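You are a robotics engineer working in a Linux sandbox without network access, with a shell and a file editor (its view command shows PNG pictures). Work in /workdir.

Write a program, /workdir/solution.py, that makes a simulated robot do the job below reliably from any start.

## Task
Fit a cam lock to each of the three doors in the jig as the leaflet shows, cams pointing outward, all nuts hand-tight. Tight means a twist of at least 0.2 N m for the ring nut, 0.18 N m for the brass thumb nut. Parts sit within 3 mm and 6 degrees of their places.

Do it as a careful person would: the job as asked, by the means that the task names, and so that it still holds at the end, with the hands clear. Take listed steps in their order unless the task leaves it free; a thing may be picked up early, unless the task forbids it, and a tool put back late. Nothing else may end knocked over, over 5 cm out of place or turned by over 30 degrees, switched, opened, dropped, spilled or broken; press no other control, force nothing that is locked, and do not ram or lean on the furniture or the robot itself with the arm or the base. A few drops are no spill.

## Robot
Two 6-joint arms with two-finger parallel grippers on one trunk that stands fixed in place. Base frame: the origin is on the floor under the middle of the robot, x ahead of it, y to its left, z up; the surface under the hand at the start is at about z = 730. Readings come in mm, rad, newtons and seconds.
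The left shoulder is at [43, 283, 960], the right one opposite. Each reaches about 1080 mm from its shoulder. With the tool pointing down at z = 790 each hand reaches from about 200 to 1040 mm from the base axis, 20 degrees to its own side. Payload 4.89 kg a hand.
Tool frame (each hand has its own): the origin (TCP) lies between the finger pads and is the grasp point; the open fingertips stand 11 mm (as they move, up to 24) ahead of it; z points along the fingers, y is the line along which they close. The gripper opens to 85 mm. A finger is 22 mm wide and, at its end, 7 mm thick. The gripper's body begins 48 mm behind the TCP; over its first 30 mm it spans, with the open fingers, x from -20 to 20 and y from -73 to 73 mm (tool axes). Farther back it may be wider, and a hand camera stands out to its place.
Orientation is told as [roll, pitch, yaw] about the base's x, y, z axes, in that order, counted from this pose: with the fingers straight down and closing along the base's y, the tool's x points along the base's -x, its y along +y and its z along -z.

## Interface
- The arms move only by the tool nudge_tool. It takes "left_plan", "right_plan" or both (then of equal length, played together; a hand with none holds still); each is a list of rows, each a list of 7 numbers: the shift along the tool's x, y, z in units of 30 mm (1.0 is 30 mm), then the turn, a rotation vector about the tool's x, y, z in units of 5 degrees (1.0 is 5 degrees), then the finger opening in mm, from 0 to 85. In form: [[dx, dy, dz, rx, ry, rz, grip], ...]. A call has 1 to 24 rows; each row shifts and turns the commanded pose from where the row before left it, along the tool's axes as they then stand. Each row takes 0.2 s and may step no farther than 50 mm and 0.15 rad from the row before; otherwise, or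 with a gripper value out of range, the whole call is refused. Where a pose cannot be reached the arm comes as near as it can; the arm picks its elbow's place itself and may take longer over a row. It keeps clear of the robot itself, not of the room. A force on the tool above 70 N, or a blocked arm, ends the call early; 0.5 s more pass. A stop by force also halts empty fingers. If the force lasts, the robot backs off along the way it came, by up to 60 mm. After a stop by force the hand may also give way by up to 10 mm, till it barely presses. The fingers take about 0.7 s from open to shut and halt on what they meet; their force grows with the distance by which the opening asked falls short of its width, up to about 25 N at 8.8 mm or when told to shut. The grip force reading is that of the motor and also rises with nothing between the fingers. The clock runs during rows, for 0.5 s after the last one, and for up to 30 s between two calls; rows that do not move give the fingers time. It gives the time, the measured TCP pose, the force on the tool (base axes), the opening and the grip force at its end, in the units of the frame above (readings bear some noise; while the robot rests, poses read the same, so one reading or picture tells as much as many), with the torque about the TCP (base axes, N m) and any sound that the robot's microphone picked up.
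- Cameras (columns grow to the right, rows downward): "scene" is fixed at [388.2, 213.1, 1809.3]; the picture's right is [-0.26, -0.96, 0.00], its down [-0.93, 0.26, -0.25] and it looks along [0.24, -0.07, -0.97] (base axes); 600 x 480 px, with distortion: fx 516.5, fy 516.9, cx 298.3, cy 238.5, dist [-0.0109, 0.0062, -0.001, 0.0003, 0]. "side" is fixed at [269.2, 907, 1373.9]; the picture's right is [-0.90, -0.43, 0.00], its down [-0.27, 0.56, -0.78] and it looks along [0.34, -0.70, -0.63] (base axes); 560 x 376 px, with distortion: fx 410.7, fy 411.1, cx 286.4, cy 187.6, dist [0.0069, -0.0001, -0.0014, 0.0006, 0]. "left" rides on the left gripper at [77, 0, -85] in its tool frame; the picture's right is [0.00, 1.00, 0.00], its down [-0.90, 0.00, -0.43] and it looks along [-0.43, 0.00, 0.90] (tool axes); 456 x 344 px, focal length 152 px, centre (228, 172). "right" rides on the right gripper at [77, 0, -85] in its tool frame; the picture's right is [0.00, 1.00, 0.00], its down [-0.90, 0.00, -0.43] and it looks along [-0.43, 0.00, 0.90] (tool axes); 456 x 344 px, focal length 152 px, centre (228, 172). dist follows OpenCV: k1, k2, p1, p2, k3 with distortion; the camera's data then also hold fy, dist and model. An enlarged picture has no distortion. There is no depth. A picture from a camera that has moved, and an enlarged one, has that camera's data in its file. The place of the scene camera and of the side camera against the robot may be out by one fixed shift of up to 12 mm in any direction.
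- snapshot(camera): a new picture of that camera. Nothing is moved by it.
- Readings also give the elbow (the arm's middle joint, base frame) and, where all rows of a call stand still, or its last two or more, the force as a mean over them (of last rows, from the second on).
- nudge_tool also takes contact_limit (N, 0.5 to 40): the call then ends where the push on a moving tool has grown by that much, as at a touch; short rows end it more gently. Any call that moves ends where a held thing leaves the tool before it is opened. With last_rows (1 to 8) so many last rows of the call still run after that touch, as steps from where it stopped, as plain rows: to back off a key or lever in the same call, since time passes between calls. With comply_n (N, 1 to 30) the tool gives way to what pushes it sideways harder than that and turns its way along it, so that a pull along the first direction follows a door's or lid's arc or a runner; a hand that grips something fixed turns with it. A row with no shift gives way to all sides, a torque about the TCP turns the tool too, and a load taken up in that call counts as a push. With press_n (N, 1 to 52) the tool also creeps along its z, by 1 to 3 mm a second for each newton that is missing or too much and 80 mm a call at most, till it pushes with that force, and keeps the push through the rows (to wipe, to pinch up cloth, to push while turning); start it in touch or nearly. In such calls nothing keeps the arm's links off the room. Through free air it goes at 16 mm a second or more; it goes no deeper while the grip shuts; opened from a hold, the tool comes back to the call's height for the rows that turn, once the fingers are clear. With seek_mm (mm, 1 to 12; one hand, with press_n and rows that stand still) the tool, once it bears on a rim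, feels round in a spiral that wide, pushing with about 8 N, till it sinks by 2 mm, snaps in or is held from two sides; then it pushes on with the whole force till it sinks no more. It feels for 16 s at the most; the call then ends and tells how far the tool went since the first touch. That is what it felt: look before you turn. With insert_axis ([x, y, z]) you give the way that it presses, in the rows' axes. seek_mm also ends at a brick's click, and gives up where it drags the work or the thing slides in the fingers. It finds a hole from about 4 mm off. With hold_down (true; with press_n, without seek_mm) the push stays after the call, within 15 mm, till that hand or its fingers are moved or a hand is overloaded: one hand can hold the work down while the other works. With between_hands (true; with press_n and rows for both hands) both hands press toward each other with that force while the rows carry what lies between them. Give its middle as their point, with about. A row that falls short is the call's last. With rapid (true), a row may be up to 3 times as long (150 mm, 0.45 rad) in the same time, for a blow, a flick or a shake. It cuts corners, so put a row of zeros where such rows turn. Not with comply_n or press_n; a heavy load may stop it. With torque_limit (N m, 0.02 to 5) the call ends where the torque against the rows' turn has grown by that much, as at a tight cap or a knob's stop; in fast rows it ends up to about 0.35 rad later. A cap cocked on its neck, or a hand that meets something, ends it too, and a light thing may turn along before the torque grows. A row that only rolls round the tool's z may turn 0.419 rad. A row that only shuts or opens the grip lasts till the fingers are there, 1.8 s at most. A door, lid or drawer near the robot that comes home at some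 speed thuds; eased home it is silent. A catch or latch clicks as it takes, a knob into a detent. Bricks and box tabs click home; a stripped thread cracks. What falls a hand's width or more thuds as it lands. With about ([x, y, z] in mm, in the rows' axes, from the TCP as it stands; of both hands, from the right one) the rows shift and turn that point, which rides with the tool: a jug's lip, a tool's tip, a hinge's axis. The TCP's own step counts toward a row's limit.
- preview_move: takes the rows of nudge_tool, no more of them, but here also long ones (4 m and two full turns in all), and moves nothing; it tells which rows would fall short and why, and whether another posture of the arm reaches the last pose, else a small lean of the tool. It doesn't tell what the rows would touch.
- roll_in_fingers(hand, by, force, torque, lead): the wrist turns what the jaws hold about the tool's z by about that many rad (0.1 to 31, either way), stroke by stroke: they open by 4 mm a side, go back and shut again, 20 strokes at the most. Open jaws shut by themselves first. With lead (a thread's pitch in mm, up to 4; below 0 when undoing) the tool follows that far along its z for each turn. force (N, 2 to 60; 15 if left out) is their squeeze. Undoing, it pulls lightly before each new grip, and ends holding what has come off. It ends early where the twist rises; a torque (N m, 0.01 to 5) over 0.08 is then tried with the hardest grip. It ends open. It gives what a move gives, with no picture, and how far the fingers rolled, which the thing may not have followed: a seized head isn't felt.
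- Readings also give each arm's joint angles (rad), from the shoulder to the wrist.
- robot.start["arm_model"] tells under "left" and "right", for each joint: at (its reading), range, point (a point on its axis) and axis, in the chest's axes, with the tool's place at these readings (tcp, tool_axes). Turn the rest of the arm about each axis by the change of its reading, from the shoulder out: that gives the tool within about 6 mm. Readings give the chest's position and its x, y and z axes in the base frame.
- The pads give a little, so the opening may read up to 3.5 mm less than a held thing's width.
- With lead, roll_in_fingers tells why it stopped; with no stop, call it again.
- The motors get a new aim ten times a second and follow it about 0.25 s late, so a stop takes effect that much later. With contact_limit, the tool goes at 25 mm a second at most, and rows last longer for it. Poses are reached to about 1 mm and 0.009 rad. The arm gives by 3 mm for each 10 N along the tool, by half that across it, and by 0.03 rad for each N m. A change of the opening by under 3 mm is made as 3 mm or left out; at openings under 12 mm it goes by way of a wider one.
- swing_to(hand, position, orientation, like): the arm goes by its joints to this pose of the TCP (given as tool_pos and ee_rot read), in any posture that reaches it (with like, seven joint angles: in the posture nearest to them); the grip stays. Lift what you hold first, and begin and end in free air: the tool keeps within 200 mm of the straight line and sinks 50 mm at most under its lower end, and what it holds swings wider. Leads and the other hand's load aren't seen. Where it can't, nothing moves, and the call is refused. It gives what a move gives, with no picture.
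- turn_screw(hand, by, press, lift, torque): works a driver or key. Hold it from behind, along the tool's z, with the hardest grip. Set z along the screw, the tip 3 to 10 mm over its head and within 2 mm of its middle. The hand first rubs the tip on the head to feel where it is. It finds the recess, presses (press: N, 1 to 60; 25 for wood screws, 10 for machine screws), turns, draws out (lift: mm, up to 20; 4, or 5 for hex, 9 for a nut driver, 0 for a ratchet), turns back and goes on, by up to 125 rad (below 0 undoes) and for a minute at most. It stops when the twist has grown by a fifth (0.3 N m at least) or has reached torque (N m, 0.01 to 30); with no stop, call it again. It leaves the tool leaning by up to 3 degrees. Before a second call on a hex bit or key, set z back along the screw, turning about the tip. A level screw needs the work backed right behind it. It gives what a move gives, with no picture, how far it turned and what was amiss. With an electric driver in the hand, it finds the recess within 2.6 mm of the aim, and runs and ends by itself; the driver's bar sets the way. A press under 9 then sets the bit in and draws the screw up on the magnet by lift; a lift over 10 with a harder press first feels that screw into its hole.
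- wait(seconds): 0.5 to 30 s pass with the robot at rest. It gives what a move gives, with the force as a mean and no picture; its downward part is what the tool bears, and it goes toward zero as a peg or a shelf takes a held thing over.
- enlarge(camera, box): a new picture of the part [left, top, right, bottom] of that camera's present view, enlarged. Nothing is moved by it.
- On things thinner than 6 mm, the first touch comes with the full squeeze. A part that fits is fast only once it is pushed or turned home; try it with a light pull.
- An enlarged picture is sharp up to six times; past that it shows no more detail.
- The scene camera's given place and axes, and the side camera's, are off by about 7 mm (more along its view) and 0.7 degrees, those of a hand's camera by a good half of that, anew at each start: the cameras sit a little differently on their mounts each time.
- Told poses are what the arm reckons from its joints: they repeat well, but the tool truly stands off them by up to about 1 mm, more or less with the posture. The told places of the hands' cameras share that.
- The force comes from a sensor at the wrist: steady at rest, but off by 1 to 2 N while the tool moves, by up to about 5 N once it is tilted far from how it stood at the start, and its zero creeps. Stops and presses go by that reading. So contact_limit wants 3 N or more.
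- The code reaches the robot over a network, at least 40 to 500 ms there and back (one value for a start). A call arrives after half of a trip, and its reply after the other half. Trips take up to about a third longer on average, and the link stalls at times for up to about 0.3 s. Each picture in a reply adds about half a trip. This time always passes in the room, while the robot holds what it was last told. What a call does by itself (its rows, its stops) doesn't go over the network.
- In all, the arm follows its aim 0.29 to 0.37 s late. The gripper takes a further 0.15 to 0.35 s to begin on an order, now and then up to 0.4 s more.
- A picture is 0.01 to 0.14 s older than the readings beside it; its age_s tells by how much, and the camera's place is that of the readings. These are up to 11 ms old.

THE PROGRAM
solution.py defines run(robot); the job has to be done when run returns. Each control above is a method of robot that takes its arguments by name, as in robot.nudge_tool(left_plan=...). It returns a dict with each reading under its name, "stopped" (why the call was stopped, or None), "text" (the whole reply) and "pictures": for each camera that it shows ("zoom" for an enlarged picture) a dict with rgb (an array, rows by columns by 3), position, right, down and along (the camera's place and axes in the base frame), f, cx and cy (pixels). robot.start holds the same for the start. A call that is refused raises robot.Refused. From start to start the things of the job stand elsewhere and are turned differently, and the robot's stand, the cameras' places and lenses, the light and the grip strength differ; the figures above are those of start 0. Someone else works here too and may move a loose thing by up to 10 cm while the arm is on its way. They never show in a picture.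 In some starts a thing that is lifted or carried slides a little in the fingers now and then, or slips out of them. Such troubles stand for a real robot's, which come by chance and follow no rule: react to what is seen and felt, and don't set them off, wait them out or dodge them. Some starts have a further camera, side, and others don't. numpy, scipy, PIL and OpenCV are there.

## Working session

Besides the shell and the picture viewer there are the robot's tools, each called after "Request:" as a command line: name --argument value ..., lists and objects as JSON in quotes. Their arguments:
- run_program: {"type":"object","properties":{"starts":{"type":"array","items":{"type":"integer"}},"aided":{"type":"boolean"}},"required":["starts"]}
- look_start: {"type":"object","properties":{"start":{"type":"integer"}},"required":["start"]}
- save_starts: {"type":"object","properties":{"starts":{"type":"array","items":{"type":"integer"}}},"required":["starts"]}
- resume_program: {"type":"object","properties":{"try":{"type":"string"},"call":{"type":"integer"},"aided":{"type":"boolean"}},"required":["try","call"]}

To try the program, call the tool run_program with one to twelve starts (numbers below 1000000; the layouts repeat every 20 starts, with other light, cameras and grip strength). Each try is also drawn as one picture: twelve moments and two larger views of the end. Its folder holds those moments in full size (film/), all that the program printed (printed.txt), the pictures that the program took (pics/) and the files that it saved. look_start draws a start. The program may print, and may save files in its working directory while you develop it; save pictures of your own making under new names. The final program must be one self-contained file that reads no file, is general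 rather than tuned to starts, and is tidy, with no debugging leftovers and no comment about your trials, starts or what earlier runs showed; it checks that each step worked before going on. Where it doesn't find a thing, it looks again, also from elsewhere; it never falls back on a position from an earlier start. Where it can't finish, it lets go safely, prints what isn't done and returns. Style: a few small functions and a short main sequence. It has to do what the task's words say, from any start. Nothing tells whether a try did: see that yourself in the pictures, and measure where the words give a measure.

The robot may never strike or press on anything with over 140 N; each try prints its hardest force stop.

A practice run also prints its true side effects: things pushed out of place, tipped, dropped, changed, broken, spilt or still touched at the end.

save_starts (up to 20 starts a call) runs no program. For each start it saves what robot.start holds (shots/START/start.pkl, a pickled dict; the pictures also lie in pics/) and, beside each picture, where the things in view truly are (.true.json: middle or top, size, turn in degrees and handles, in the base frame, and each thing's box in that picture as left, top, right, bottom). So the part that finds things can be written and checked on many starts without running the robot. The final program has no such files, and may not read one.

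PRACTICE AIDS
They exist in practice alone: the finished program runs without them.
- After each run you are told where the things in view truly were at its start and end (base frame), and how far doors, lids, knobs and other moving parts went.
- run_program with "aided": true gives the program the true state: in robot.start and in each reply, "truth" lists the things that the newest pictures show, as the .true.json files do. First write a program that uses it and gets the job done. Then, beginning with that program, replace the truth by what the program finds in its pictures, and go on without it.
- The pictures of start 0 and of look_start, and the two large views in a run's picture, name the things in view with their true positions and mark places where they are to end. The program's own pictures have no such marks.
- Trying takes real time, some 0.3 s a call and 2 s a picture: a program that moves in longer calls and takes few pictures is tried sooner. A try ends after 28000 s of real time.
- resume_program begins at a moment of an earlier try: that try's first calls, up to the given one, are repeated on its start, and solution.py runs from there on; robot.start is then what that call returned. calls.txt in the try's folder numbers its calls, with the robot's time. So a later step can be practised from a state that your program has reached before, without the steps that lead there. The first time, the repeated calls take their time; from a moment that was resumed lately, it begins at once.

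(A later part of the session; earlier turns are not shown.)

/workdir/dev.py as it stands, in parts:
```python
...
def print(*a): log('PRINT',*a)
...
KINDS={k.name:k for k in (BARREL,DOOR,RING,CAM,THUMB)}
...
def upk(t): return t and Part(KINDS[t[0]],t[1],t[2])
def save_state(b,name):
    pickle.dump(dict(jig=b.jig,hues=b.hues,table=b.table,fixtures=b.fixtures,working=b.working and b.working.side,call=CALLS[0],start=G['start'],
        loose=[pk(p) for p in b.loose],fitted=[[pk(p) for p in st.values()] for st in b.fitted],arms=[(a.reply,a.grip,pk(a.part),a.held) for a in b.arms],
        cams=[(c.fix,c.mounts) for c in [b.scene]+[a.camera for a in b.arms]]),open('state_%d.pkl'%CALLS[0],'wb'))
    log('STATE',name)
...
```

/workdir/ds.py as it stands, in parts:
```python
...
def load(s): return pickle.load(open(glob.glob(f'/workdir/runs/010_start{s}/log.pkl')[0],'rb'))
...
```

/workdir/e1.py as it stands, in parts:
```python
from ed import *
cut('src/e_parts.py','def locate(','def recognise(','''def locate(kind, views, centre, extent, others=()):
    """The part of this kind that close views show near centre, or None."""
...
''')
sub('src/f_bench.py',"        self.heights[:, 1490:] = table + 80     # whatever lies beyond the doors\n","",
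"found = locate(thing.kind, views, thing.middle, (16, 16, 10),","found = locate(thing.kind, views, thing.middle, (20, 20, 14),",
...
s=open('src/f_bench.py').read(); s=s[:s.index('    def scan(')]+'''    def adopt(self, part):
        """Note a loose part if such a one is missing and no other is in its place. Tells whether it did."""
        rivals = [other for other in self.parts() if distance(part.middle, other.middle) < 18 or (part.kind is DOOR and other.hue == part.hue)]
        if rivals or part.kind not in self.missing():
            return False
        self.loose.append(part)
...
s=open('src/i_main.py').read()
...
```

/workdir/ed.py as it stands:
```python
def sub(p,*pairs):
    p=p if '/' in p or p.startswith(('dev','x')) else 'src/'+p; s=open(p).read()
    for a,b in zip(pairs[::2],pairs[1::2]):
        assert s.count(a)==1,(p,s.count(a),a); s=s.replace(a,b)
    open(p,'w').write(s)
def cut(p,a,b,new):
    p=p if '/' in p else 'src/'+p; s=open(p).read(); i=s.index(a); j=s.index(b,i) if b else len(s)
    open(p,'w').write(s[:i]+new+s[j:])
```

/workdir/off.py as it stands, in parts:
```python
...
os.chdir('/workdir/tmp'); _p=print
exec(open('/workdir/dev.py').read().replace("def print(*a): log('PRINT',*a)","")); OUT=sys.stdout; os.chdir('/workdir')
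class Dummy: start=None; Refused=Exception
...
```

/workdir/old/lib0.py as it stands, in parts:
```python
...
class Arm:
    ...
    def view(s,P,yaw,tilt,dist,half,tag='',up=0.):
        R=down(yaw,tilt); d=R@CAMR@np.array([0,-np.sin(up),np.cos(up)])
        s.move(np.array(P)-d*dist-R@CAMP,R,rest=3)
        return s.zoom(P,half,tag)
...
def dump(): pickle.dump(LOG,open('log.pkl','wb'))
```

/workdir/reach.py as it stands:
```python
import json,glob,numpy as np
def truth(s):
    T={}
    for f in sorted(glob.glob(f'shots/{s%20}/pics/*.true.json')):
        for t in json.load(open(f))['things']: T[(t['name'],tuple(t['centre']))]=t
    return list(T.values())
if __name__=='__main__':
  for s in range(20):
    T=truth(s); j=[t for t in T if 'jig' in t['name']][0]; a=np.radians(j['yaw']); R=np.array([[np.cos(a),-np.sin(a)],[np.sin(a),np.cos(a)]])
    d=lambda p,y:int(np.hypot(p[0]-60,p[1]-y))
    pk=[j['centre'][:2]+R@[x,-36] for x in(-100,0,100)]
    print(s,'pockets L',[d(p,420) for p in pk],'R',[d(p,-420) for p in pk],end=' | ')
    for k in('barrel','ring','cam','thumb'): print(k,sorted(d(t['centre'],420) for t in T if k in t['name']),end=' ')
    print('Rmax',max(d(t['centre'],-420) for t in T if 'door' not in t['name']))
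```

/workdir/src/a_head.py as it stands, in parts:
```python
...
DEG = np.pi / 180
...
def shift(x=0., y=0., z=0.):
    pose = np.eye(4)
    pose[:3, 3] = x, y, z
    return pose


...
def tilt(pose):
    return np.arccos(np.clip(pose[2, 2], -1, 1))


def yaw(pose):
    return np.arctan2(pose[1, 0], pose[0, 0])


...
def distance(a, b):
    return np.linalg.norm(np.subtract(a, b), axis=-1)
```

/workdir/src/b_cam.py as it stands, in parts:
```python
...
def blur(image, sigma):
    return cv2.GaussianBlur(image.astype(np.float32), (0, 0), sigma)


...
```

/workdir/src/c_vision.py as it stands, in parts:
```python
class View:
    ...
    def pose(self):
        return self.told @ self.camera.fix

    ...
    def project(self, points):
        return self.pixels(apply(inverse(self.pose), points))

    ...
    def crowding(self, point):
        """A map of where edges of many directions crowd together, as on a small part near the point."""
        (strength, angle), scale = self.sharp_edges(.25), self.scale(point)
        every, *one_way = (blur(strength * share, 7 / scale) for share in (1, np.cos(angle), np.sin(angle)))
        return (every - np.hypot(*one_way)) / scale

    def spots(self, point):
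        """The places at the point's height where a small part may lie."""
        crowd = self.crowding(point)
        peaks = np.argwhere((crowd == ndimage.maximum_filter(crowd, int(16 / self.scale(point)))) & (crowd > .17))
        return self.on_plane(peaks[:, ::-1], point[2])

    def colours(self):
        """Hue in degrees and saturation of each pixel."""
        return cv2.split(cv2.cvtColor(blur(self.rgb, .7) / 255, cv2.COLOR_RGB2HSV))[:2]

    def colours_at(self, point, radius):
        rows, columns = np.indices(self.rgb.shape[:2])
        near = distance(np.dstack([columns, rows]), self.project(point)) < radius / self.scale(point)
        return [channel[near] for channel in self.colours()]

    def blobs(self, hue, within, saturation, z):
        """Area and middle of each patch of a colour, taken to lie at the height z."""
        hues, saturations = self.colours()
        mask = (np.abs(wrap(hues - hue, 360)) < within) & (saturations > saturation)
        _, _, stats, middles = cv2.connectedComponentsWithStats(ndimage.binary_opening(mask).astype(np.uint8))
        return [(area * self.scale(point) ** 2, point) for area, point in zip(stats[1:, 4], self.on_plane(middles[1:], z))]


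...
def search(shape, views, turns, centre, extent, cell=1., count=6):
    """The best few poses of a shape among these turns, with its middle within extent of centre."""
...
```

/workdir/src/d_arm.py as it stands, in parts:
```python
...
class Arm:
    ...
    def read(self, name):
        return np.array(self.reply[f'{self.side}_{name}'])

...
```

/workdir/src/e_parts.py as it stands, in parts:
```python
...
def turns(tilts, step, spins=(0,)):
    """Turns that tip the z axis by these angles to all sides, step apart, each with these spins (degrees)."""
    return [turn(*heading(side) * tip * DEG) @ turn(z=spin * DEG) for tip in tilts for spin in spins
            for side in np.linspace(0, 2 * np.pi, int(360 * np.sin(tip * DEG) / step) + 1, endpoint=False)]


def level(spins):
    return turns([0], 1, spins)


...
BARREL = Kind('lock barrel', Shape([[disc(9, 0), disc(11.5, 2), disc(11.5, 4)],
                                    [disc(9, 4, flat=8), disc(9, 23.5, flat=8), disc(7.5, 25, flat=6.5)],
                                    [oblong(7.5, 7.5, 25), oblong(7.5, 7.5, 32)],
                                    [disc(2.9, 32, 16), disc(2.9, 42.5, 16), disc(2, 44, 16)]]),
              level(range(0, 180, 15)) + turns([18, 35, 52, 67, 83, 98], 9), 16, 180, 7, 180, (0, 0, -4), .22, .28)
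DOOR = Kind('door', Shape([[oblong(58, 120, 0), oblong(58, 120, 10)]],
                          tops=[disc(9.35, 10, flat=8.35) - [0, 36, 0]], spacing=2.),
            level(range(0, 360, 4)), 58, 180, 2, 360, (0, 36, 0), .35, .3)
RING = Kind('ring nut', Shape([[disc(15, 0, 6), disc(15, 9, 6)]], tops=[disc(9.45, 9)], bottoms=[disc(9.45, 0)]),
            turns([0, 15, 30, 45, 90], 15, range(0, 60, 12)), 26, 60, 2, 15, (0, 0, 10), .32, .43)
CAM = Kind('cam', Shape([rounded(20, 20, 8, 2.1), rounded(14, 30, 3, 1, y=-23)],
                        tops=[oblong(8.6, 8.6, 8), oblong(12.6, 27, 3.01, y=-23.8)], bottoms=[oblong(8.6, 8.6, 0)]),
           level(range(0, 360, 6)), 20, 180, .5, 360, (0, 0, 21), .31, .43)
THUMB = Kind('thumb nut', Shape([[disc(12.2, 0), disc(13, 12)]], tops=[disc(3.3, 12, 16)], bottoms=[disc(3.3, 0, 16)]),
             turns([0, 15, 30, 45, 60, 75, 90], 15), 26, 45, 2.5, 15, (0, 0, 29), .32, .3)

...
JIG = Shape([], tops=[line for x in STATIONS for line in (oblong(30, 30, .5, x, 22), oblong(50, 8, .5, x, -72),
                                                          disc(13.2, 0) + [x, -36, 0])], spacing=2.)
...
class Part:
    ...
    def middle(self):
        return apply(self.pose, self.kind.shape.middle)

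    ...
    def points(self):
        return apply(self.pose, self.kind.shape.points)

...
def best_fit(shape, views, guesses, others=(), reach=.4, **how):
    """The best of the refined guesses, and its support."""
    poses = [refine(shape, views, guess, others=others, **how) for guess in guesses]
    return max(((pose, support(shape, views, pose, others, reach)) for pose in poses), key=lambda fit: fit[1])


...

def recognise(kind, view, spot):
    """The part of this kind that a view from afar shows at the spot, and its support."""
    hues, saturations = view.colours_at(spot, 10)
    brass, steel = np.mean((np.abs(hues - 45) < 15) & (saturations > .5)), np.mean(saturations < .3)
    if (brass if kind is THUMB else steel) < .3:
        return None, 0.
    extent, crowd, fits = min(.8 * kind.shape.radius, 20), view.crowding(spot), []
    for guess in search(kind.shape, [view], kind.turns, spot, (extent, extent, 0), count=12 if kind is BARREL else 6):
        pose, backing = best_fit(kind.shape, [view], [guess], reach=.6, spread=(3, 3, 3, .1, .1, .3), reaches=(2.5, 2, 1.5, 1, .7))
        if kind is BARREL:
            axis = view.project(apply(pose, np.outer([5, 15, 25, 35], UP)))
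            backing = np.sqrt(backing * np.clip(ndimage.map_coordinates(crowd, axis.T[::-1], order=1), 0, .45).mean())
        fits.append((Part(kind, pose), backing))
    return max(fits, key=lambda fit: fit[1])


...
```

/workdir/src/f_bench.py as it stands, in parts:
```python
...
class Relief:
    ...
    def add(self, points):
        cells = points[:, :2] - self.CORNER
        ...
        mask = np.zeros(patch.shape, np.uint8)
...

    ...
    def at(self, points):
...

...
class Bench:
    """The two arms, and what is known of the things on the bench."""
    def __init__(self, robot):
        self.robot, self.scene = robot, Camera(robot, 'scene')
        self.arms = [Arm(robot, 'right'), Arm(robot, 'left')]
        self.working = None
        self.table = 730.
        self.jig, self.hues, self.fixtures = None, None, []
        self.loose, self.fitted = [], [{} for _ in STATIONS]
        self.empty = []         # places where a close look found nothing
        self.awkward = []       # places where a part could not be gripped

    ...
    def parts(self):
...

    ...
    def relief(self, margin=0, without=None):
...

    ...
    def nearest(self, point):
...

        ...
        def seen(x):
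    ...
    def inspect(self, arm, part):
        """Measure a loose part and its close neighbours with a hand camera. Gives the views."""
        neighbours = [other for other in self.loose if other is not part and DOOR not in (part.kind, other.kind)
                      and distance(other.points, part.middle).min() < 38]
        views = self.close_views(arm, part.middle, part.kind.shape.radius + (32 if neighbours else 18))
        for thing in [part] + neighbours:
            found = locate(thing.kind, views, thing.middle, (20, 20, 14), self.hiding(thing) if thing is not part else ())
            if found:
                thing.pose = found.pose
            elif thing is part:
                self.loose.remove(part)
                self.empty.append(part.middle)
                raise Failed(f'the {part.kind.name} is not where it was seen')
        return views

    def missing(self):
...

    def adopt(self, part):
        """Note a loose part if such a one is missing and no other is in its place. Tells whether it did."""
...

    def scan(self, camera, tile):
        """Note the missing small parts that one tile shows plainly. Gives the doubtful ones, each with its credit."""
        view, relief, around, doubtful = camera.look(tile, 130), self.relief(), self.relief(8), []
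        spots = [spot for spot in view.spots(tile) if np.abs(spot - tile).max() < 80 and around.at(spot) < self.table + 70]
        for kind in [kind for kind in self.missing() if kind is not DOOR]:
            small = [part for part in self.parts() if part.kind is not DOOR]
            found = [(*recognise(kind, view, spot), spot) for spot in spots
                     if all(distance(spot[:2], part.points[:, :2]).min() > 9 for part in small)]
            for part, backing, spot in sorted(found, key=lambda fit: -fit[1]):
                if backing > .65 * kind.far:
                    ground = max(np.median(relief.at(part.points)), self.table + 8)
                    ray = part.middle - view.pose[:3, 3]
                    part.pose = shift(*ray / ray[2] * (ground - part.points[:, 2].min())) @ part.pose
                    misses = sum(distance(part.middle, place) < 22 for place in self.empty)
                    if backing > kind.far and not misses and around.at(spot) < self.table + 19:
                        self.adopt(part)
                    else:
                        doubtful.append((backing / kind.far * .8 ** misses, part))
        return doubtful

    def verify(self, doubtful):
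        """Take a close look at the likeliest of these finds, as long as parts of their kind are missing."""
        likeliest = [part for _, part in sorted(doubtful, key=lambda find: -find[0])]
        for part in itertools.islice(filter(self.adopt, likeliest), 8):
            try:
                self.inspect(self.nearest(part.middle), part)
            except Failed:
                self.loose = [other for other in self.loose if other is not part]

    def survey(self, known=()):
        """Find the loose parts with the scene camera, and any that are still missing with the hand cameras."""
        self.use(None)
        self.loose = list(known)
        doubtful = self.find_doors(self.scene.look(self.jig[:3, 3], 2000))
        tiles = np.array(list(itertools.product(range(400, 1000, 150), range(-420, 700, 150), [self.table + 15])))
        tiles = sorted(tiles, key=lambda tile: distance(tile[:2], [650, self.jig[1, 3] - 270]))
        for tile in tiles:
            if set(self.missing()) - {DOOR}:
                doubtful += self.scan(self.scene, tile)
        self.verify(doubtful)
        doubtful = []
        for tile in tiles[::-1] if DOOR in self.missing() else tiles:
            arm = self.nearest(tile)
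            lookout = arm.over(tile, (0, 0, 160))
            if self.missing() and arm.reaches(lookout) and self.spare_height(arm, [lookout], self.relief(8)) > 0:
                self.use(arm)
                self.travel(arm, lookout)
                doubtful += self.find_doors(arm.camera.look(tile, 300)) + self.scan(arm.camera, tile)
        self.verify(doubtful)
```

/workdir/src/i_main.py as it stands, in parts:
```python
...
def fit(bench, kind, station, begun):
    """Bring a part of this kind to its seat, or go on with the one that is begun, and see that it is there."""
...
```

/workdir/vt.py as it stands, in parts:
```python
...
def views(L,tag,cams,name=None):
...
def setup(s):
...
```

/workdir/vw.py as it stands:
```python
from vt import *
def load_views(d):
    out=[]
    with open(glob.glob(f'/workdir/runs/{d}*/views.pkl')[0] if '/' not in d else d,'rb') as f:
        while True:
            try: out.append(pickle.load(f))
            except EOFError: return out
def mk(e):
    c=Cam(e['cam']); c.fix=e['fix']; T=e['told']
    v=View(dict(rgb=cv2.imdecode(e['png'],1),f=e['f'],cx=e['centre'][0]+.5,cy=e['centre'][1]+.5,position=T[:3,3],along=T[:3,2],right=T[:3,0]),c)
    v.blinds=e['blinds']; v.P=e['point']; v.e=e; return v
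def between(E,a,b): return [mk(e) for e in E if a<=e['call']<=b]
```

```bash
cd /workdir && cat runs/023_start117/out.txt | cut -c1-200 | head; cat > t23.py <<'E'
from vw import *
E=load_views('023_start117')
print([(e['call'],e['by']) for e in E])
vs=[mk(e) for e in E]
o=vs[0]
print([(int(a),p.round()) for a,p in o.blobs(35,14,.2,750) if a>3000])
im=np.hstack([cv2.resize(v.rgb,(600,480)) for v in vs[:2]])
cv2.imwrite('tmp/a.png',im[...,::-1])
for v in vs[1:]:
    g=search(JIG,[v],level(range(0,360,2)),v.P,(50,50,0),2.)
    for p in g:
        q,b=best_fit(JIG,[v],[p],reach=1.5,spread=(5,5,.01,.001,.001,.1),reaches=(5,4,3,2,1.5)); print(q[:3,3].round(),yaw(q)/DEG,b)
print([ (t['centre'],t['yaw']) for t in E[0]['truth'] if 'jig' in t['name']])
E
OMP_NUM_THREADS=1 python3 t23.py
```

```text
4 7 PRINT Stopped: the jig was not found. Not done: lock barrel 1, lock barrel 2, lock barrel 3, door 1, door 2, door 3, ring nut 1, ring nut 2, ring nut 3, cam 1, cam 2, cam 3, thumb nut 1, thumb nut
4 7 Traceback (most recent call last):
  File "solution.py", line 1487, in run
    for st in range(3): log('END',st,stack(G['bench'],st,'scene'))
                                           ~^^^^^^^^^
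KeyError: 'bench'

[(3, 'get_bearings'), (4, 'find_jig')]
[(45534, array([617., 164., 750.]))]
[607. 161. 750.] -0.5707016271608603 0.3905038331178259
[609. 153. 750.] 4.256113775621592 0.1833771383278252
[604. 174. 750.] 179.3327737440917 0.16674299170471962
[607.  93. 750.] 178.94341943565797 0.17386784336449246
[607. 192. 750.] -172.1396524791802 0.1328103727074809
[603. 165. 750.] -174.24291277710003 0.13552777404069077
[([610.0, 166.0, 742.0], -2.0)]
```

View /workdir/tmp/a.png

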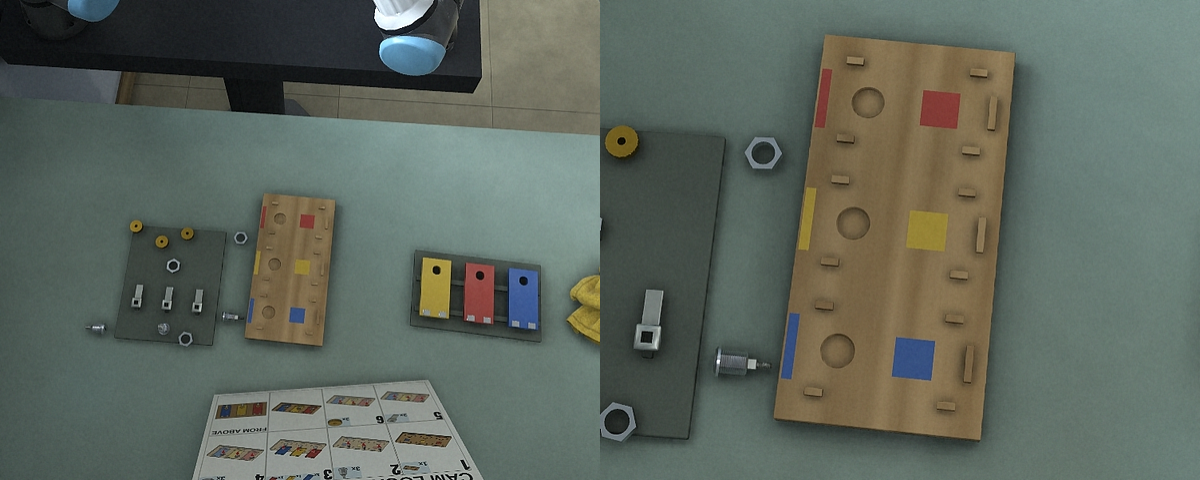

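```bash
cd /workdir && cat ed.py; python3 - <<'E'
from ed import *
sub('e_parts.py','turns([0, 15, 30, 45, 90], 15, range(0, 60, 12))','turns([0, 15, 30, 45], 15, range(0, 60, 12))')
E
cat > t24.py <<'E'
# offline survey (scene pass only) on saved scan views
from vw import *
import os,io
os.chdir('/workdir/tmp')
SRC=open('/workdir/dev.py').read()
exec(SRC[SRC.index('KINDS='):SRC.index('def save_state')]); os.chdir('/workdir')
NAME={'lock barrel':'barrel','door':'pigeon'}
class FC:
    def __init__(s,v): s.v=v
    def look(s,p,r): return s.v
def groups(E):
    G=[];last=-9
    for e in E:
        if e['by']=='scan' and e['cam']=='scene':
            if e['call']>last+1: G.append([])
            G[-1].append(e); last=e['call']
    return G
def bench_at(d,call):
    S=sorted((int(f.split('_')[-1][:-4]),f) for f in glob.glob(d+'/state_*.pkl'))
    if not S: return None
    prev=[f for c,f in S if c<=call]; st=pickle.load(open(prev[-1] if prev else S[0][1],'rb'))
    b=Bench.__new__(Bench); b.jig,b.hues,b.table=st['jig'],st['hues'],st['table']; b.fixtures=st['fixtures'] if prev else st['fixtures'][:101]
    b.loose=[upk(t) for t in st['loose'] if t[0]=='door']; b.fitted=[{KINDS[t[0]]:upk(t) for t in s} for s in st['fitted']]; b.empty=[]; b.awkward=[]
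    return b
def true_of(G):
    T={}
    for e in G:
        for t in e['truth'] or []: T[(t['name'],tuple(t['centre']))]=t
    return list(T.values())
def is_true(p,T):
    return any(NAME.get(p.kind.name,p.kind.name) in t['name'] and distance(t['centre'][:2],p.middle[:2])<12 for t in T)
def what(p,T):
    t=min(T,key=lambda t:distance(t['centre'][:2],p.middle[:2])); return '%s@%.0f'%(t['name'],distance(t['centre'][:2],p.middle[:2]))
if __name__=='__main__':
  for d in sorted(glob.glob('runs/02[23]_*'))[int(sys.argv[1])::2]:
    E=load_views(d+'/views.pkl'); seen=set()
    for G in groups(E):
        b=bench_at(d,G[0]['call'])
        if b is None: continue
        T=true_of(G); key=tuple(sorted((t['name'],tuple(t['centre'])) for t in T if t['centre'][1]<0))
        if key in seen: continue
        seen.add(key); t0=time.time(); D=[]; n=0
        for e in G:
            if set(b.missing())-{DOOR}: D+=b.scan(FC(mk(e)),e['point']); n+=1
        bad=['%s %s t%.0f=%s'%(p.kind.name,p.middle[:2].round(),tilt(p.pose)/DEG,what(p,T)) for p in b.loose if p.kind is not DOOR and not is_true(p,T)]
        miss=[k for k in b.missing() if k is not DOOR]
        D=[(c,p) for c,p in sorted(D,key=lambda f:-f[0]) if p.kind in miss and all(distance(p.middle,o.middle)>=18 for o in b.parts())]
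        print(d[5:],G[0]['call'],'tiles %d/%d %.0fs'%(n,len(G),time.time()-t0),'BAD',bad,'miss',[k.name for k in miss],['%s%.2f%s'%(p.kind.name[0],c,'*' if is_true(p,T) else '') for c,p in D[:8]],flush=True)
    del E
E
(OMP_NUM_THREADS=1 python3 t24.py 0 > tmp/s0.txt 2>&1 &  OMP_NUM_THREADS=1 python3 t24.py 1 > tmp/s1.txt 2>&1; wait); sort tmp/s0.txt tmp/s1.txt | cut -c1-260
```

```text
def sub(p,*pairs):
    p=p if '/' in p or p.startswith(('dev','x')) else 'src/'+p; s=open(p).read()
    for a,b in zip(pairs[::2],pairs[1::2]):
        assert s.count(a)==1,(p,s.count(a),a); s=s.replace(a,b)
    open(p,'w').write(s)
def cut(p,a,b,new):
    p=p if '/' in p else 'src/'+p; s=open(p).read(); i=s.index(a); j=s.index(b,i) if b else len(s)
    open(p,'w').write(s[:i]+new+s[j:])
022_start100 261 tiles 4/4 3s BAD [] miss [] []
022_start100 40 tiles 7/7 5s BAD [] miss [] []
022_start100 712 tiles 4/4 1s BAD [] miss [] []
022_start101 112 tiles 13/13 7s BAD [] miss [] []
022_start101 244 tiles 7/7 5s BAD [] miss [] []
022_start101 40 tiles 13/13 8s BAD [] miss [] []
022_start101 430 tiles 7/7 5s BAD [] miss [] []
022_start101 696 tiles 7/7 5s BAD [] miss [] []
022_start102 147 tiles 8/8 7s BAD [] miss [] []
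022_start102 211 tiles 8/8 7s BAD [] miss [] []
022_start102 40 tiles 8/8 7s BAD [] miss [] []
022_start103 40 tiles 6/6 6s BAD [] miss [] []
022_start104 267 tiles 4/4 4s BAD [] miss [] []
022_start104 40 tiles 5/5 8s BAD [] miss [] []
022_start105 167 tiles 4/4 4s BAD [] miss [] []
022_start105 40 tiles 4/4 6s BAD [] miss [] []
022_start106 113 tiles 8/8 6s BAD [] miss [] []
022_start106 40 tiles 29/43 10s BAD ['thumb nut [628. 683.] t83=blue pigeonhole door@101'] miss [] []
022_start107 160 tiles 5/5 5s BAD [] miss [] []
022_start107 188 tiles 5/5 5s BAD [] miss [] []
022_start107 40 tiles 5/5 6s BAD [] miss [] []
022_start107 691 tiles 3/3 1s BAD [] miss [] []
022_start107 721 tiles 3/3 1s BAD [] miss [] []
022_start108 40 tiles 7/7 6s BAD [] miss [] []
022_start109 1552 tiles 3/3 1s BAD [] miss [] []
022_start109 1610 tiles 42/42 7s BAD [] miss ['thumb nut'] ['t1.97', 't1.96', 't1.93', 't1.87', 't1.86', 't1.86', 't1.66*', 't1.66*']
022_start109 176 tiles 4/4 4s BAD [] miss [] []
022_start109 1828 tiles 42/42 7s BAD [] miss ['thumb nut'] ['t1.99', 't1.99', 't1.94', 't1.86', 't1.86', 't1.84', 't1.83', 't1.71*']
022_start109 226 tiles 4/4 5s BAD [] miss [] []
022_start109 308 tiles 4/4 5s BAD [] miss [] []
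022_start109 396 tiles 4/4 5s BAD [] miss [] []
022_start109 40 tiles 8/8 6s BAD [] miss [] []
022_start109 464 tiles 7/7 5s BAD [] miss [] []
022_start109 649 tiles 51/51 17s BAD [] miss ['ring nut'] ['r1.63*', 'r1.62*', 'r0.74', 'r0.73', 'r0.71', 'r0.71', 'r0.71']
023_start110 1069 tiles 7/32 8s BAD [] miss [] []
023_start110 1626 tiles 5/32 6s BAD [] miss [] []
023_start110 40 tiles 7/32 9s BAD [] miss [] []
023_start110 571 tiles 7/32 8s BAD [] miss [] []
023_start111 1315 tiles 4/32 3s BAD [] miss [] []
023_start111 40 tiles 4/32 7s BAD [] miss [] []
023_start111 767 tiles 4/32 6s BAD [] miss [] []
023_start112 1394 tiles 4/32 5s BAD ['cam [ 628. -292.] t3=lock cam@18'] miss [] []
023_start112 1638 tiles 4/32 6s BAD ['cam [ 628. -292.] t3=lock cam@18'] miss [] []
023_start112 1986 tiles 4/32 4s BAD ['cam [ 628. -292.] t3=lock cam@18'] miss [] []
023_start112 2342 tiles 4/32 4s BAD ['cam [ 628. -292.] t4=lock cam@18'] miss [] []
023_start112 40 tiles 4/32 8s BAD ['cam [ 628. -292.] t3=lock cam@18', 'lock barrel [ 657. -169.] t17=lock cam@11'] miss [] []
023_start113 40 tiles 4/32 6s BAD [] miss [] []
023_start113 606 tiles 4/32 4s BAD [] miss [] []
023_start113 747 tiles 4/32 4s BAD [] miss [] []
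023_start114 1178 tiles 4/32 5s BAD [] miss [] []
023_start114 172 tiles 9/32 7s BAD [] miss [] []
023_start114 40 tiles 4/4 6s BAD [] miss ['lock barrel'] ['l0.85', 'l0.74']
023_start115 40 tiles 6/6 9s BAD [] miss ['ring nut'] ['r0.93*', 'r0.93*']
023_start115 457 tiles 6/6 5s BAD [] miss ['ring nut'] ['r0.95*', 'r0.95*']
023_start116 1799 tiles 30/32 7s BAD ['thumb nut [617. 683.] t56=lock barrel@452', 'thumb nut [582. 705.] t73=lock barrel@476'] miss [] []
023_start116 2762 tiles 30/32 7s BAD ['thumb nut [617. 683.] t56=lock barrel@453', 'thumb nut [582. 705.] t73=lock barrel@478'] miss [] []
023_start116 3061 tiles 30/32 6s BAD ['thumb nut [617. 683.] t56=lock barrel@453', 'thumb nut [569. 693.] t56=lock barrel@467'] miss [] []
023_start116 40 tiles 30/32 11s BAD ['thumb nut [617. 683.] t56=blue pigeonhole door@115', 'thumb nut [581. 705.] t73=blue pigeonhole door@134'] miss [] []
023_start116 507 tiles 30/32 10s BAD ['thumb nut [617. 683.] t56=blue pigeonhole door@115', 'thumb nut [600. 697.] t57=blue pigeonhole door@126'] miss [] []
023_start118 1079 tiles 5/32 4s BAD [] miss [] []
023_start118 1333 tiles 5/5 1s BAD [] miss [] []
023_start118 1441 tiles 6/6 1s BAD [] miss ['thumb nut'] ['t1.89']
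023_start118 40 tiles 10/32 9s BAD [] miss [] []
023_start118 604 tiles 10/32 7s BAD [] miss [] []
023_start119 1170 tiles 1/1 0s BAD [] miss [] []
023_start119 40 tiles 7/7 7s BAD [] miss [] []
023_start119 574 tiles 7/7 4s BAD [] miss [] []
023_start119 608 tiles 21/21 7s BAD [] miss ['ring nut'] ['r1.63*', 'r1.59*', 'r0.82', 'r0.81', 'r0.77', 'r0.74', 'r0.72', 'r0.70']
023_start119 906 tiles 14/14 4s BAD [] miss [] []
023_start119 95 tiles 14/14 8s BAD [] miss [] []
023_start123 1268 tiles 6/32 5s BAD [] miss [] []
023_start123 1840 tiles 4/32 3s BAD [] miss [] []
023_start123 2643 tiles 4/32 3s BAD [] miss [] []
023_start123 2802 tiles 4/32 3s BAD [] miss [] []
023_start123 3000 tiles 4/32 2s BAD [] miss [] []
023_start123 40 tiles 6/32 6s BAD [] miss [] []
023_start124 350 tiles 5/32 6s BAD [] miss [] []
023_start124 40 tiles 5/32 7s BAD [] miss [] []
```

```bash
cd /workdir && cat > t25.py <<'E'
from t24 import *
ims=[]
for d in ('022_start106','023_start116','023_start112'):
    E=load_views('runs/'+d+'/views.pkl'); G=groups(E)[0]; T=true_of(G)
    for t in T:
        if ('thumb' in t['name'] and d!='023_start112') or ('cam' in t['name'] and d=='023_start112' and 'barrel' not in t['name']):
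            c=np.array(t['centre']); e=min(G,key=lambda e:distance(e['point'][:2],c[:2])); v=mk(e); k=THUMB if 'thumb' in t['name'] else CAM
            sp=v.spots(e['point']); s=sp[np.argsort(distance(sp[:,:2],c[:2]))[:2]]
            h,sa=v.colours_at(s[0],10); u=v.project(c).astype(int); cr=v.crowding(c)
            print(d,t['name'],c,t['tilt'],t['yaw'],'spot d',distance(s[:,:2],c[:2]).round(),'crowd %.2f'%cr[u[1]-15:u[1]+15,u[0]-15:u[0]+15].max(),'hue %.0f sat %.2f'%(np.median(h),np.median(sa)),[(p and (p.middle.round(),round(yaw(p.pose)/DEG)),round(b,2)) for p,b in (recognise(k,v,x) for x in s)])
            ims.append(cv2.resize(np.pad(v.rgb,((90,90),(90,90),(0,0)))[u[1]:u[1]+180,u[0]:u[0]+180],(270,270)))
cv2.imwrite('tmp/a.png',np.vstack([np.hstack(ims[i:i+3]) for i in (0,3,6)])[...,::-1])
E
OMP_NUM_THREADS=1 python3 t25.py
```

```text
022_start106 brass thumb nut [504. -14. 736.] 0 52.0 spot d [21. 44.] crowd 0.42 hue 185 sat 0.13 [(None, 0.0), (None, 0.0)]
022_start106 brass thumb nut [ 520. -116.  744.] 0 84.0 spot d [ 5. 59.] crowd 0.36 hue 46 sat 0.72 [((array([ 520., -116.,  745.]), -1), np.float64(0.65)), (None, 0.0)]
022_start106 brass thumb nut [ 582. -236.  741.] 40 -103.0 spot d [9. 9.] crowd 0.39 hue 51 sat 0.66 [((array([ 582., -236.,  745.]), 16), np.float64(0.38)), ((array([ 582., -235.,  745.]), 5), np.float64(0.43))]
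023_start116 brass thumb nut [517. -57. 744.] 0 -156.0 spot d [ 3. 32.] crowd 0.37 hue 41 sat 0.05 [(None, 0.0), (None, 0.0)]
023_start116 brass thumb nut [ 522. -130.  744.] 0 -90.0 spot d [ 3. 53.] crowd 0.37 hue 54 sat 0.43 [(None, 0.0), (None, 0.0)]
023_start116 brass thumb nut [ 741. -213.  738.] 20 -36.0 spot d [8. 9.] crowd 0.38 hue 43 sat 0.77 [((array([ 739., -212.,  745.]), -2), np.float64(0.48)), ((array([ 739., -212.,  745.]), -2), np.float64(0.48))]
023_start112 lock cam [ 646. -168.  749.] 0 -90.0 spot d [17. 21.] crowd 0.70 hue 51 sat 0.10 [((array([ 648., -167.,  744.]), -89), np.float64(0.51)), ((array([ 648., -167.,  745.]), -90), np.float64(0.49))]
023_start112 lock cam [ 646. -230.  749.] 0 -90.0 spot d [17. 20.] crowd 0.71 hue 54 sat 0.10 [((array([ 648., -230.,  744.]), -90), np.float64(0.55)), ((array([ 648., -230.,  745.]), -90), np.float64(0.55))]
023_start112 lock cam [ 646. -292.  749.] 0 -90.0 spot d [17. 20.] crowd 0.68 hue 55 sat 0.10 [((array([ 648., -292.,  744.]), -90), np.float64(0.57)), ((array([ 628., -292.,  745.]), 90), np.float64(0.44))]
```

View /workdir/tmp/a.png

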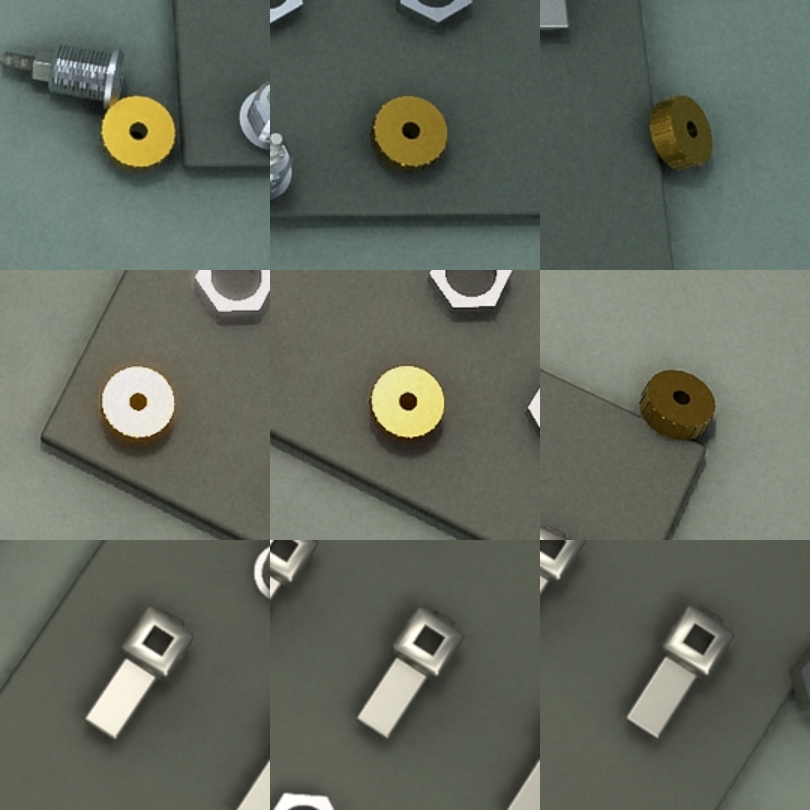

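```bash
cd /workdir && python3 - <<'E'
from ed import *
sub('c_vision.py','''        """Hue in degrees and saturation of each pixel."""
        return cv2.split(cv2.cvtColor(blur(self.rgb, .7) / 255, cv2.COLOR_RGB2HSV))[:2]
''','''        """Hue in degrees, saturation and brightness of each pixel."""
        return cv2.split(cv2.cvtColor(blur(self.rgb, .7) / 255, cv2.COLOR_RGB2HSV))
''','''    def colours(self):
''','''    @functools.cached_property
    def colours(self):
''','for channel in self.colours()]','for channel in self.colours]','hues, saturations = self.colours()','hues, saturations, _ = self.colours')
cut('e_parts.py','def recognise(','    for guess in search(kind.shape, [view]','''def metal(view, spot, radius):
    """How much of the view near the spot has the colour of brass, of steel, and of glare on either."""
    hues, saturations, brightness = view.colours_at(spot, radius)
    return np.mean([(np.abs(hues - 45) < 15) & (saturations > .5), saturations < .3, brightness > .85], 1)


def recognise(kind, view, spot):
    """The part of this kind that a view from afar shows at the spot, and its credit, which is over 1 if it is plain."""
    brass, steel, glare = metal(view, spot, 10)
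    if glare + (brass if kind is THUMB else steel) < .3:
        return None, 0.
    extent, crowd, fits = .9 * kind.shape.radius, view.crowding(spot), []
''')
sub('e_parts.py','''        fits.append((Part(kind, pose), backing))
''','''        if kind is THUMB:       # not on something yellow
            backing *= min(1.35 - metal(view, spot, 30)[0], 1)
        fits.append((Part(kind, pose), backing / kind.far))
''')
E
cat > t26.py <<'E'
from t24 import *
from reach import truth
out=[]
sets=[('r',d) for d in sorted(glob.glob('runs/02[23]_*'))]+[('a',s) for s in STARTS]
for w,d in sets[int(sys.argv[1])::2]:
    if w=='r':
        E=load_views(d+'/views.pkl'); G=groups(E); del E
        if not G: continue
        G=G[0][:32]; b=bench_at(d,G[0]['call']); T=true_of(G); V=[(mk(e),e['point']) for e in G]; around=b.relief(8); name=d[5:]
    else:
        L,cams,J=setup(d); V=[(v,np.r_[v.P[:2],745.]) for v in views(L,'scenetile',cams)]; T=truth(d); name=str(d)
        b=Bench.__new__(Bench); b.jig=J; b.table=730; b.fixtures=[]; b.loose=[]; b.fitted=[]; around=b.relief(8)
    xmax=b.jig[0,3]+230
    for v,P in V:
        S=[(s,0) for s in v.spots(P)]+[(m,1) for a,m in v.blobs(45,15,.5,P[2]) if 250<a<1000]
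        for s,blob in S:
            if np.abs(s-P).max()>80 or around.at(s)>b.table+70 or s[0]>xmax: continue
            for k in (THUMB,RING,CAM,BARREL):
                if blob and k is not THUMB: continue
                p,c=recognise(k,v,s)
                if p: out.append((name,k.name,c,is_true(p,T),what(p,T),p.middle,tilt(p.pose)/DEG,float(around.at(s)-b.table),blob,s))
    out.append((name,'truth',[t for t in T]))
    print(name,len(out),flush=True); del V
pickle.dump(out,open('tmp/cred%s.pkl'%sys.argv[1],'wb'))
E
(OMP_NUM_THREADS=1 python3 t26.py 0 > tmp/s0.txt 2>&1 &  OMP_NUM_THREADS=1 python3 t26.py 1 > tmp/s1.txt 2>&1; wait); tail -n 3 tmp/s0.txt tmp/s1.txt
```

```text
==> tmp/s0.txt <==
46 1955
50 2083
54 2173

==> tmp/s1.txt <==
47 1341
52 1451
56 1531
```

```bash
cd /workdir && cat > t27.py <<'E'
import pickle,numpy as np,collections
O=pickle.load(open('tmp/cred0.pkl','rb'))+pickle.load(open('tmp/cred1.pkl','rb'))
NAME={'lock barrel':'barrel'}
TR={o[0]:o[2] for o in O if o[1]=='truth'}; O=[o for o in O if o[1]!='truth']
for k in ('thumb nut','ring nut','cam','lock barrel'):
    best=[]
    for n,T in TR.items():
        for t in T:
            nm=t['name']
            if NAME.get(k,k) in nm and not (k=='cam' and 'barrel' in nm) and 'jig' not in nm and 'leaflet' not in nm:
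                c=[o[2] for o in O if o[0]==n and o[1]==k and np.hypot(*(o[5][:2]-t['centre'][:2]))<12]
                best.append((round(max(c+[0]),2),n,t['tilt']))
    best.sort(); print(k,len(best),'true lowest',[(float(a),b,c) for a,b,c in best[:12]],'median',best[len(best)//2][0])
    F=sorted([o for o in O if o[1]==k and not o[3] and o[7]<19],key=lambda o:-o[2])
    onpart=[o for o in F if float(o[4].split('@')[1])<30]; off=[o for o in F if float(o[4].split('@')[1])>=30]
    print('  false on parts',[('%.2f'%o[2],o[0][-3:],o[4][-9:]) for o in onpart[:12]])
    print('  false elsewhere',[('%.2f'%o[2],o[0][-3:],o[5][:2].round().astype(int).tolist()) for o in off[:12]])
E
python3 t27.py
```

```text
thumb nut 93 true lowest [(0.0, '42', 0), (0.0, '42', 0), (0.0, '42', 42), (1.39, '023_start111', 41), (1.41, '022_start107', 43), (1.43, '022_start106', 40), (1.46, '023_start114', 39), (1.47, '41', 34), (1.47, '50', 49), (1.49, '46', 40), (1.54, '47', 43), (1.54, '56', 20)] median 2.42
  false on parts [('2.85', '54', 'ck cam@10'), ('2.73', '116', 'ock cam@9'), ('2.73', '116', 'ock cam@9'), ('2.72', '112', 'ock cam@9'), ('2.71', '116', 'ock cam@9'), ('2.71', '56', 'ck cam@10'), ('2.71', '112', 'ock cam@9'), ('2.71', '116', 'ock cam@9'), ('2.70', '116', 'ock cam@9'), ('2.69', '116', 'ock cam@9'), ('2.68', '116', 'ock cam@9'), ('2.67', '116', 'ock cam@9')]
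  false elsewhere [('2.23', '54', [841, -18]), ('2.08', '54', [835, 73]), ('1.91', '54', [849, 136]), ('1.91', '54', [849, 137]), ('1.86', '43', [866, 57]), ('1.85', '43', [866, 70]), ('1.84', '54', [841, 12]), ('1.84', '52', [811, -94]), ('1.84', '110', [730, 346]), ('1.83', '54', [841, 12]), ('1.80', '42', [849, 71]), ('1.78', '42', [852, 96])]
ring nut 93 true lowest [(0.0, '42', 0), (0.0, '42', 22), (0.0, '42', 33), (0.92, '023_start115', 24), (1.07, '52', 21), (1.13, '023_start114', 27), (1.14, '022_start108', 25), (1.18, '022_start104', 24), (1.24, '023_start118', 24), (1.25, '022_start103', 25), (1.25, '023_start112', 21), (1.26, '50', 26)] median 1.69
  false on parts [('1.86', '42', 'ng nut@15'), ('1.32', '42', 'ng nut@16'), ('1.32', '42', 'ng nut@16'), ('1.31', '42', 'ng nut@16'), ('1.31', '42', 'ng nut@16'), ('1.05', '42', 'ng nut@14'), ('1.05', '42', 'ng nut@13'), ('1.05', '42', 'ng nut@13'), ('0.82', '110', 'umb nut@0'), ('0.82', '110', 'umb nut@0'), ('0.80', '119', 'barrel@16'), ('0.73', '104', ' barrel@2')]
  false elsewhere [('0.83', '123', [645, 692]), ('0.79', '116', [595, 692]), ('0.77', '50', [906, 123]), ('0.75', '112', [669, 443]), ('0.71', '106', [596, 691]), ('0.70', '111', [552, 439]), ('0.70', '52', [788, 157]), ('0.70', '110', [782, 425]), ('0.69', '113', [557, 502]), ('0.69', '123', [638, 546]), ('0.69', '54', [770, 65]), ('0.69', '112', [595, 590])]
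cam 93 true lowest [(0.0, '42', 0), (0.0, '42', 0), (0.0, '42', 0), (1.09, '46', 0), (1.1, '56', 0), (1.12, '47', 0), (1.13, '46', 0), (1.14, '46', 0), (1.15, '023_start116', 0), (1.15, '023_start119', 0), (1.15, '50', 0), (1.16, '023_start116', 0)] median 1.27
  false on parts [('1.20', '42', 'ck cam@14'), ('1.20', '42', 'ck cam@14'), ('1.19', '42', 'ck cam@15'), ('1.19', '42', 'ck cam@15'), ('1.17', '42', 'ck cam@14'), ('1.16', '42', 'ck cam@14'), ('0.82', '42', 'ng nut@22'), ('0.78', '45', 'barrel@25'), ('0.69', '112', 'barrel@27'), ('0.68', '110', 'mb nut@17'), ('0.68', '119', 'barrel@21'), ('0.67', '115', ' barrel@7')]
  false elsewhere [('0.96', '50', [929, -178]), ('0.81', '116', [451, -488]), ('0.80', '123', [638, 534]), ('0.79', '42', [837, -74]), ('0.78', '118', [648, 302]), ('0.77', '45', [854, 67]), ('0.77', '45', [755, -2]), ('0.77', '110', [674, 279]), ('0.77', '123', [563, 394]), ('0.76', '124', [668, 417]), ('0.75', '43', [590, -236]), ('0.75', '123', [687, 437])]
lock barrel 93 true lowest [(0.0, '023_start114', 97), (0.0, '42', 0), (0.0, '42', 0), (0.0, '42', 98), (1.03, '022_start106', 100), (1.05, '022_start107', 66), (1.08, '52', 98), (1.09, '022_start106', 97), (1.11, '022_start102', 98), (1.11, '46', 100), (1.12, '023_start115', 97), (1.12, '023_start116', 98)] median 1.5
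  false on parts [('1.82', '42', 'barrel@14'), ('1.75', '42', 'barrel@13'), ('1.35', '112', 'ck cam@17'), ('1.33', '112', 'ck cam@17'), ('1.32', '112', 'ck cam@17'), ('1.31', '118', 'ing nut@3'), ('1.30', '101', 'ing nut@2'), ('1.29', '109', 'ck cam@15'), ('1.29', '105', 'ing nut@1'), ('1.29', '124', 'ing nut@2'), ('1.27', '118', 'ing nut@3'), ('1.27', '118', 'ing nut@3')]
  false elsewhere [('1.28', '50', [924, -193]), ('1.22', '47', [923, 91]), ('1.22', '42', [876, 160]), ('1.19', '112', [404, -385]), ('1.19', '112', [404, -385]), ('1.17', '112', [400, -383]), ('1.15', '50', [920, 125]), ('1.14', '52', [811, 158]), ('1.12', '52', [806, -54]), ('1.12', '52', [809, -115]), ('1.10', '42', [828, 165]), ('1.10', '43', [875, 158])]
```

```bash
cd /workdir && python3 - <<'E'
from ed import *
sub('e_parts.py','''    extent, crowd, fits = .9 * kind.shape.radius, view.crowding(spot), []
    for guess in search(kind.shape, [view], kind.turns, spot,''','''    ways = level([0]) if kind is THUMB and brass < .3 else kind.turns
    extent, crowd, fits = .9 * kind.shape.radius, view.crowding(spot), []
    for guess in search(kind.shape, [view], ways, spot,''')
E
sed -i 's/for k in (THUMB,RING,CAM,BARREL):/for k in (THUMB,):/' t26.py; sed -i "s/for k in ('thumb nut','ring nut','cam','lock barrel'):/for k in ('thumb nut',):/" t27.py
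cp tmp/cred0.pkl tmp/cred0_all.pkl; cp tmp/cred1.pkl tmp/cred1_all.pkl
(OMP_NUM_THREADS=1 python3 t26.py 0 > tmp/s0.txt 2>&1 &  OMP_NUM_THREADS=1 python3 t26.py 1 > tmp/s1.txt 2>&1; wait); tail -n 1 tmp/s0.txt tmp/s1.txt; sed -i "s/^TR=/O=[o for o in O if o[0]!='42']; TR=/" t27.py; python3 t27.py
```

```text
==> tmp/s0.txt <==
54 307

==> tmp/s1.txt <==
56 202
thumb nut 90 true lowest [(1.39, '023_start111', 41), (1.41, '022_start107', 43), (1.43, '022_start106', 40), (1.46, '023_start114', 39), (1.47, '41', 34), (1.47, '50', 49), (1.49, '46', 40), (1.54, '47', 43), (1.54, '56', 20), (1.58, '023_start116', 20), (1.59, '023_start110', 49), (1.69, '54', 39)] median 2.41
  false on parts [('1.08', '46', 'ing nut@2'), ('0.62', '112', 'ck cam@10'), ('0.62', '112', 'ock cam@9'), ('0.54', '116', 'ck cam@10'), ('0.52', '46', 'ock cam@8'), ('0.52', '114', 'ck cam@12'), ('0.50', '50', 'ck cam@10'), ('0.50', '116', 'ck cam@10'), ('0.48', '116', 'ck cam@11'), ('0.48', '116', 'ck cam@19'), ('0.46', '112', 'ck cam@15'), ('0.44', '47', 'ck cam@10')]
  false elsewhere [('2.23', '54', [841, -18]), ('2.08', '54', [835, 73]), ('1.91', '54', [849, 136]), ('1.91', '54', [849, 137]), ('1.86', '43', [866, 57]), ('1.85', '43', [866, 70]), ('1.84', '54', [841, 12]), ('1.84', '52', [811, -94]), ('1.83', '54', [841, 12]), ('1.74', '52', [817, -82]), ('1.74', '52', [822, -99]), ('1.73', '52', [821, 9])]
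```

```bash
cd /workdir && sed -i "s/^O=\[o for o in O if o\[0\]!='42'\]/O=[o for o in O if o[0][:2]=='02']/" t27.py && python3 t27.py | tail -1
python3 - <<'E'
from ed import *
sub('e_parts.py','(0, 0, 29), .32, .3)','(0, 0, 29), .32, .37)')
cut('f_bench.py','    def scan(self, camera, tile):','    def survey(','''    def scan(self, camera, tile):
        """Note the missing small parts that one tile shows plainly. Gives the doubtful ones, each with its credit."""
        view, relief, around, doubtful = camera.look(tile, 130), self.relief(), self.relief(8), []
        spots = [*view.spots(tile), *(middle for area, middle in view.blobs(45, 15, .5, tile[2]) if 250 < area < 1000)]
        spots = [spot for spot in spots if np.abs(spot - tile).max() < 80 and around.at(spot) < self.table + 70]
        for kind in [kind for kind in self.missing() if kind is not DOOR]:
            small = [part for part in self.parts() if part.kind is not DOOR]
            found = [(*recognise(kind, view, spot), spot) for spot in spots
                     if all(distance(spot[:2], part.points[:, :2]).min() > 9 for part in small)]
            for part, credit, spot in sorted(found, key=lambda fit: -fit[1]):
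                if credit > .6:
                    ground = max(np.median(relief.at(part.points)), self.table + 8)
                    ray = part.middle - view.pose[:3, 3]
                    part.pose = shift(*ray / ray[2] * (ground - part.points[:, 2].min())) @ part.pose
                    misses = sum(gone.kind is kind and distance(part.middle, gone.middle) < 22 for gone in self.refuted)
                    wary = any(gone.kind is kind for gone in self.refuted)
                    if credit > (1.4 if wary else 1) and not misses and around.at(spot) < self.table + 19:
                        self.adopt(part)
                    else:
                        doubtful.append((credit * .8 ** misses, part))
        return doubtful

    def verify(self, doubtful):
        """Take a close look at the likeliest of these finds, as long as parts of their kind are missing."""
        vain = []
        for _, part in sorted(doubtful, key=lambda find: -find[0]):
            tried = any(other.kind is part.kind and distance(other.middle, part.middle) < 15 for other in vain)
            if len(vain) < 8 and not tried and self.adopt(part):
                try:
                    self.inspect(self.nearest(part.middle), part)
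                except Failed:
                    self.loose = [other for other in self.loose if other is not part]
                    vain.append(part)

''')
sub('f_bench.py',"        self.empty = []         # places where a close look found nothing\n","        self.refuted = []       # parts that a close look did not bear out\n",
"                self.empty.append(part.middle)\n","                self.refuted.append(part)\n")
E
grep -n "empty" src/*.py; sed -i 's/b.empty=\[\]/b.refuted=[]/' t24.py
(OMP_NUM_THREADS=1 python3 t24.py 0 > tmp/s0.txt 2>&1 &  OMP_NUM_THREADS=1 python3 t24.py 1 > tmp/s1.txt 2>&1; wait); sort tmp/s0.txt tmp/s1.txt | grep -v 'BAD \[\] miss \[\]' | cut -c1-260; cat tmp/s0.txt tmp/s1.txt | wc -l
```

```text
  false elsewhere [('1.60', '118', [681, 638]), ('1.48', '106', [630, 687]), ('1.40', '116', [619, 687]), ('1.40', '106', [630, 687]), ('1.29', '110', [660, 601]), ('1.27', '118', [722, 690]), ('1.26', '123', [669, 687]), ('1.24', '123', [612, 696]), ('1.22', '111', [558, 700]), ('1.18', '118', [648, 644]), ('1.16', '116', [619, 687]), ('1.14', '112', [628, 587])]
022_start109 1610 tiles 42/42 8s BAD [] miss ['thumb nut'] ['t1.57', 't1.56', 't1.54', 't1.50', 't1.48', 't1.47', 't1.46', 't1.19*']
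022_start109 1828 tiles 42/42 8s BAD [] miss ['thumb nut'] ['t1.57', 't1.57', 't1.53', 't1.50', 't1.49', 't1.48', 't1.43', 't1.34*']
022_start109 40 tiles 6/8 6s BAD ['lock barrel [ 857. -313.] t18=lock barrel@20'] miss [] []
022_start109 649 tiles 51/51 17s BAD [] miss ['ring nut'] ['r1.63*', 'r1.62*', 'r0.73', 'r0.72', 'r0.72', 'r0.71', 'r0.70', 'r0.70']
023_start114 40 tiles 4/4 7s BAD [] miss ['lock barrel'] ['l0.84', 'l0.74']
023_start115 40 tiles 6/6 9s BAD [] miss ['ring nut'] ['r0.92*', 'r0.92*']
023_start115 457 tiles 6/6 5s BAD [] miss ['ring nut'] ['r0.95*', 'r0.95*']
023_start118 1441 tiles 6/6 1s BAD [] miss ['thumb nut'] ['t1.52']
023_start119 608 tiles 21/21 8s BAD [] miss ['ring nut'] ['r1.59*', 'r1.54*', 'r0.82', 'r0.81', 'r0.81', 'r0.80', 'r0.77', 'r0.74']
78
```

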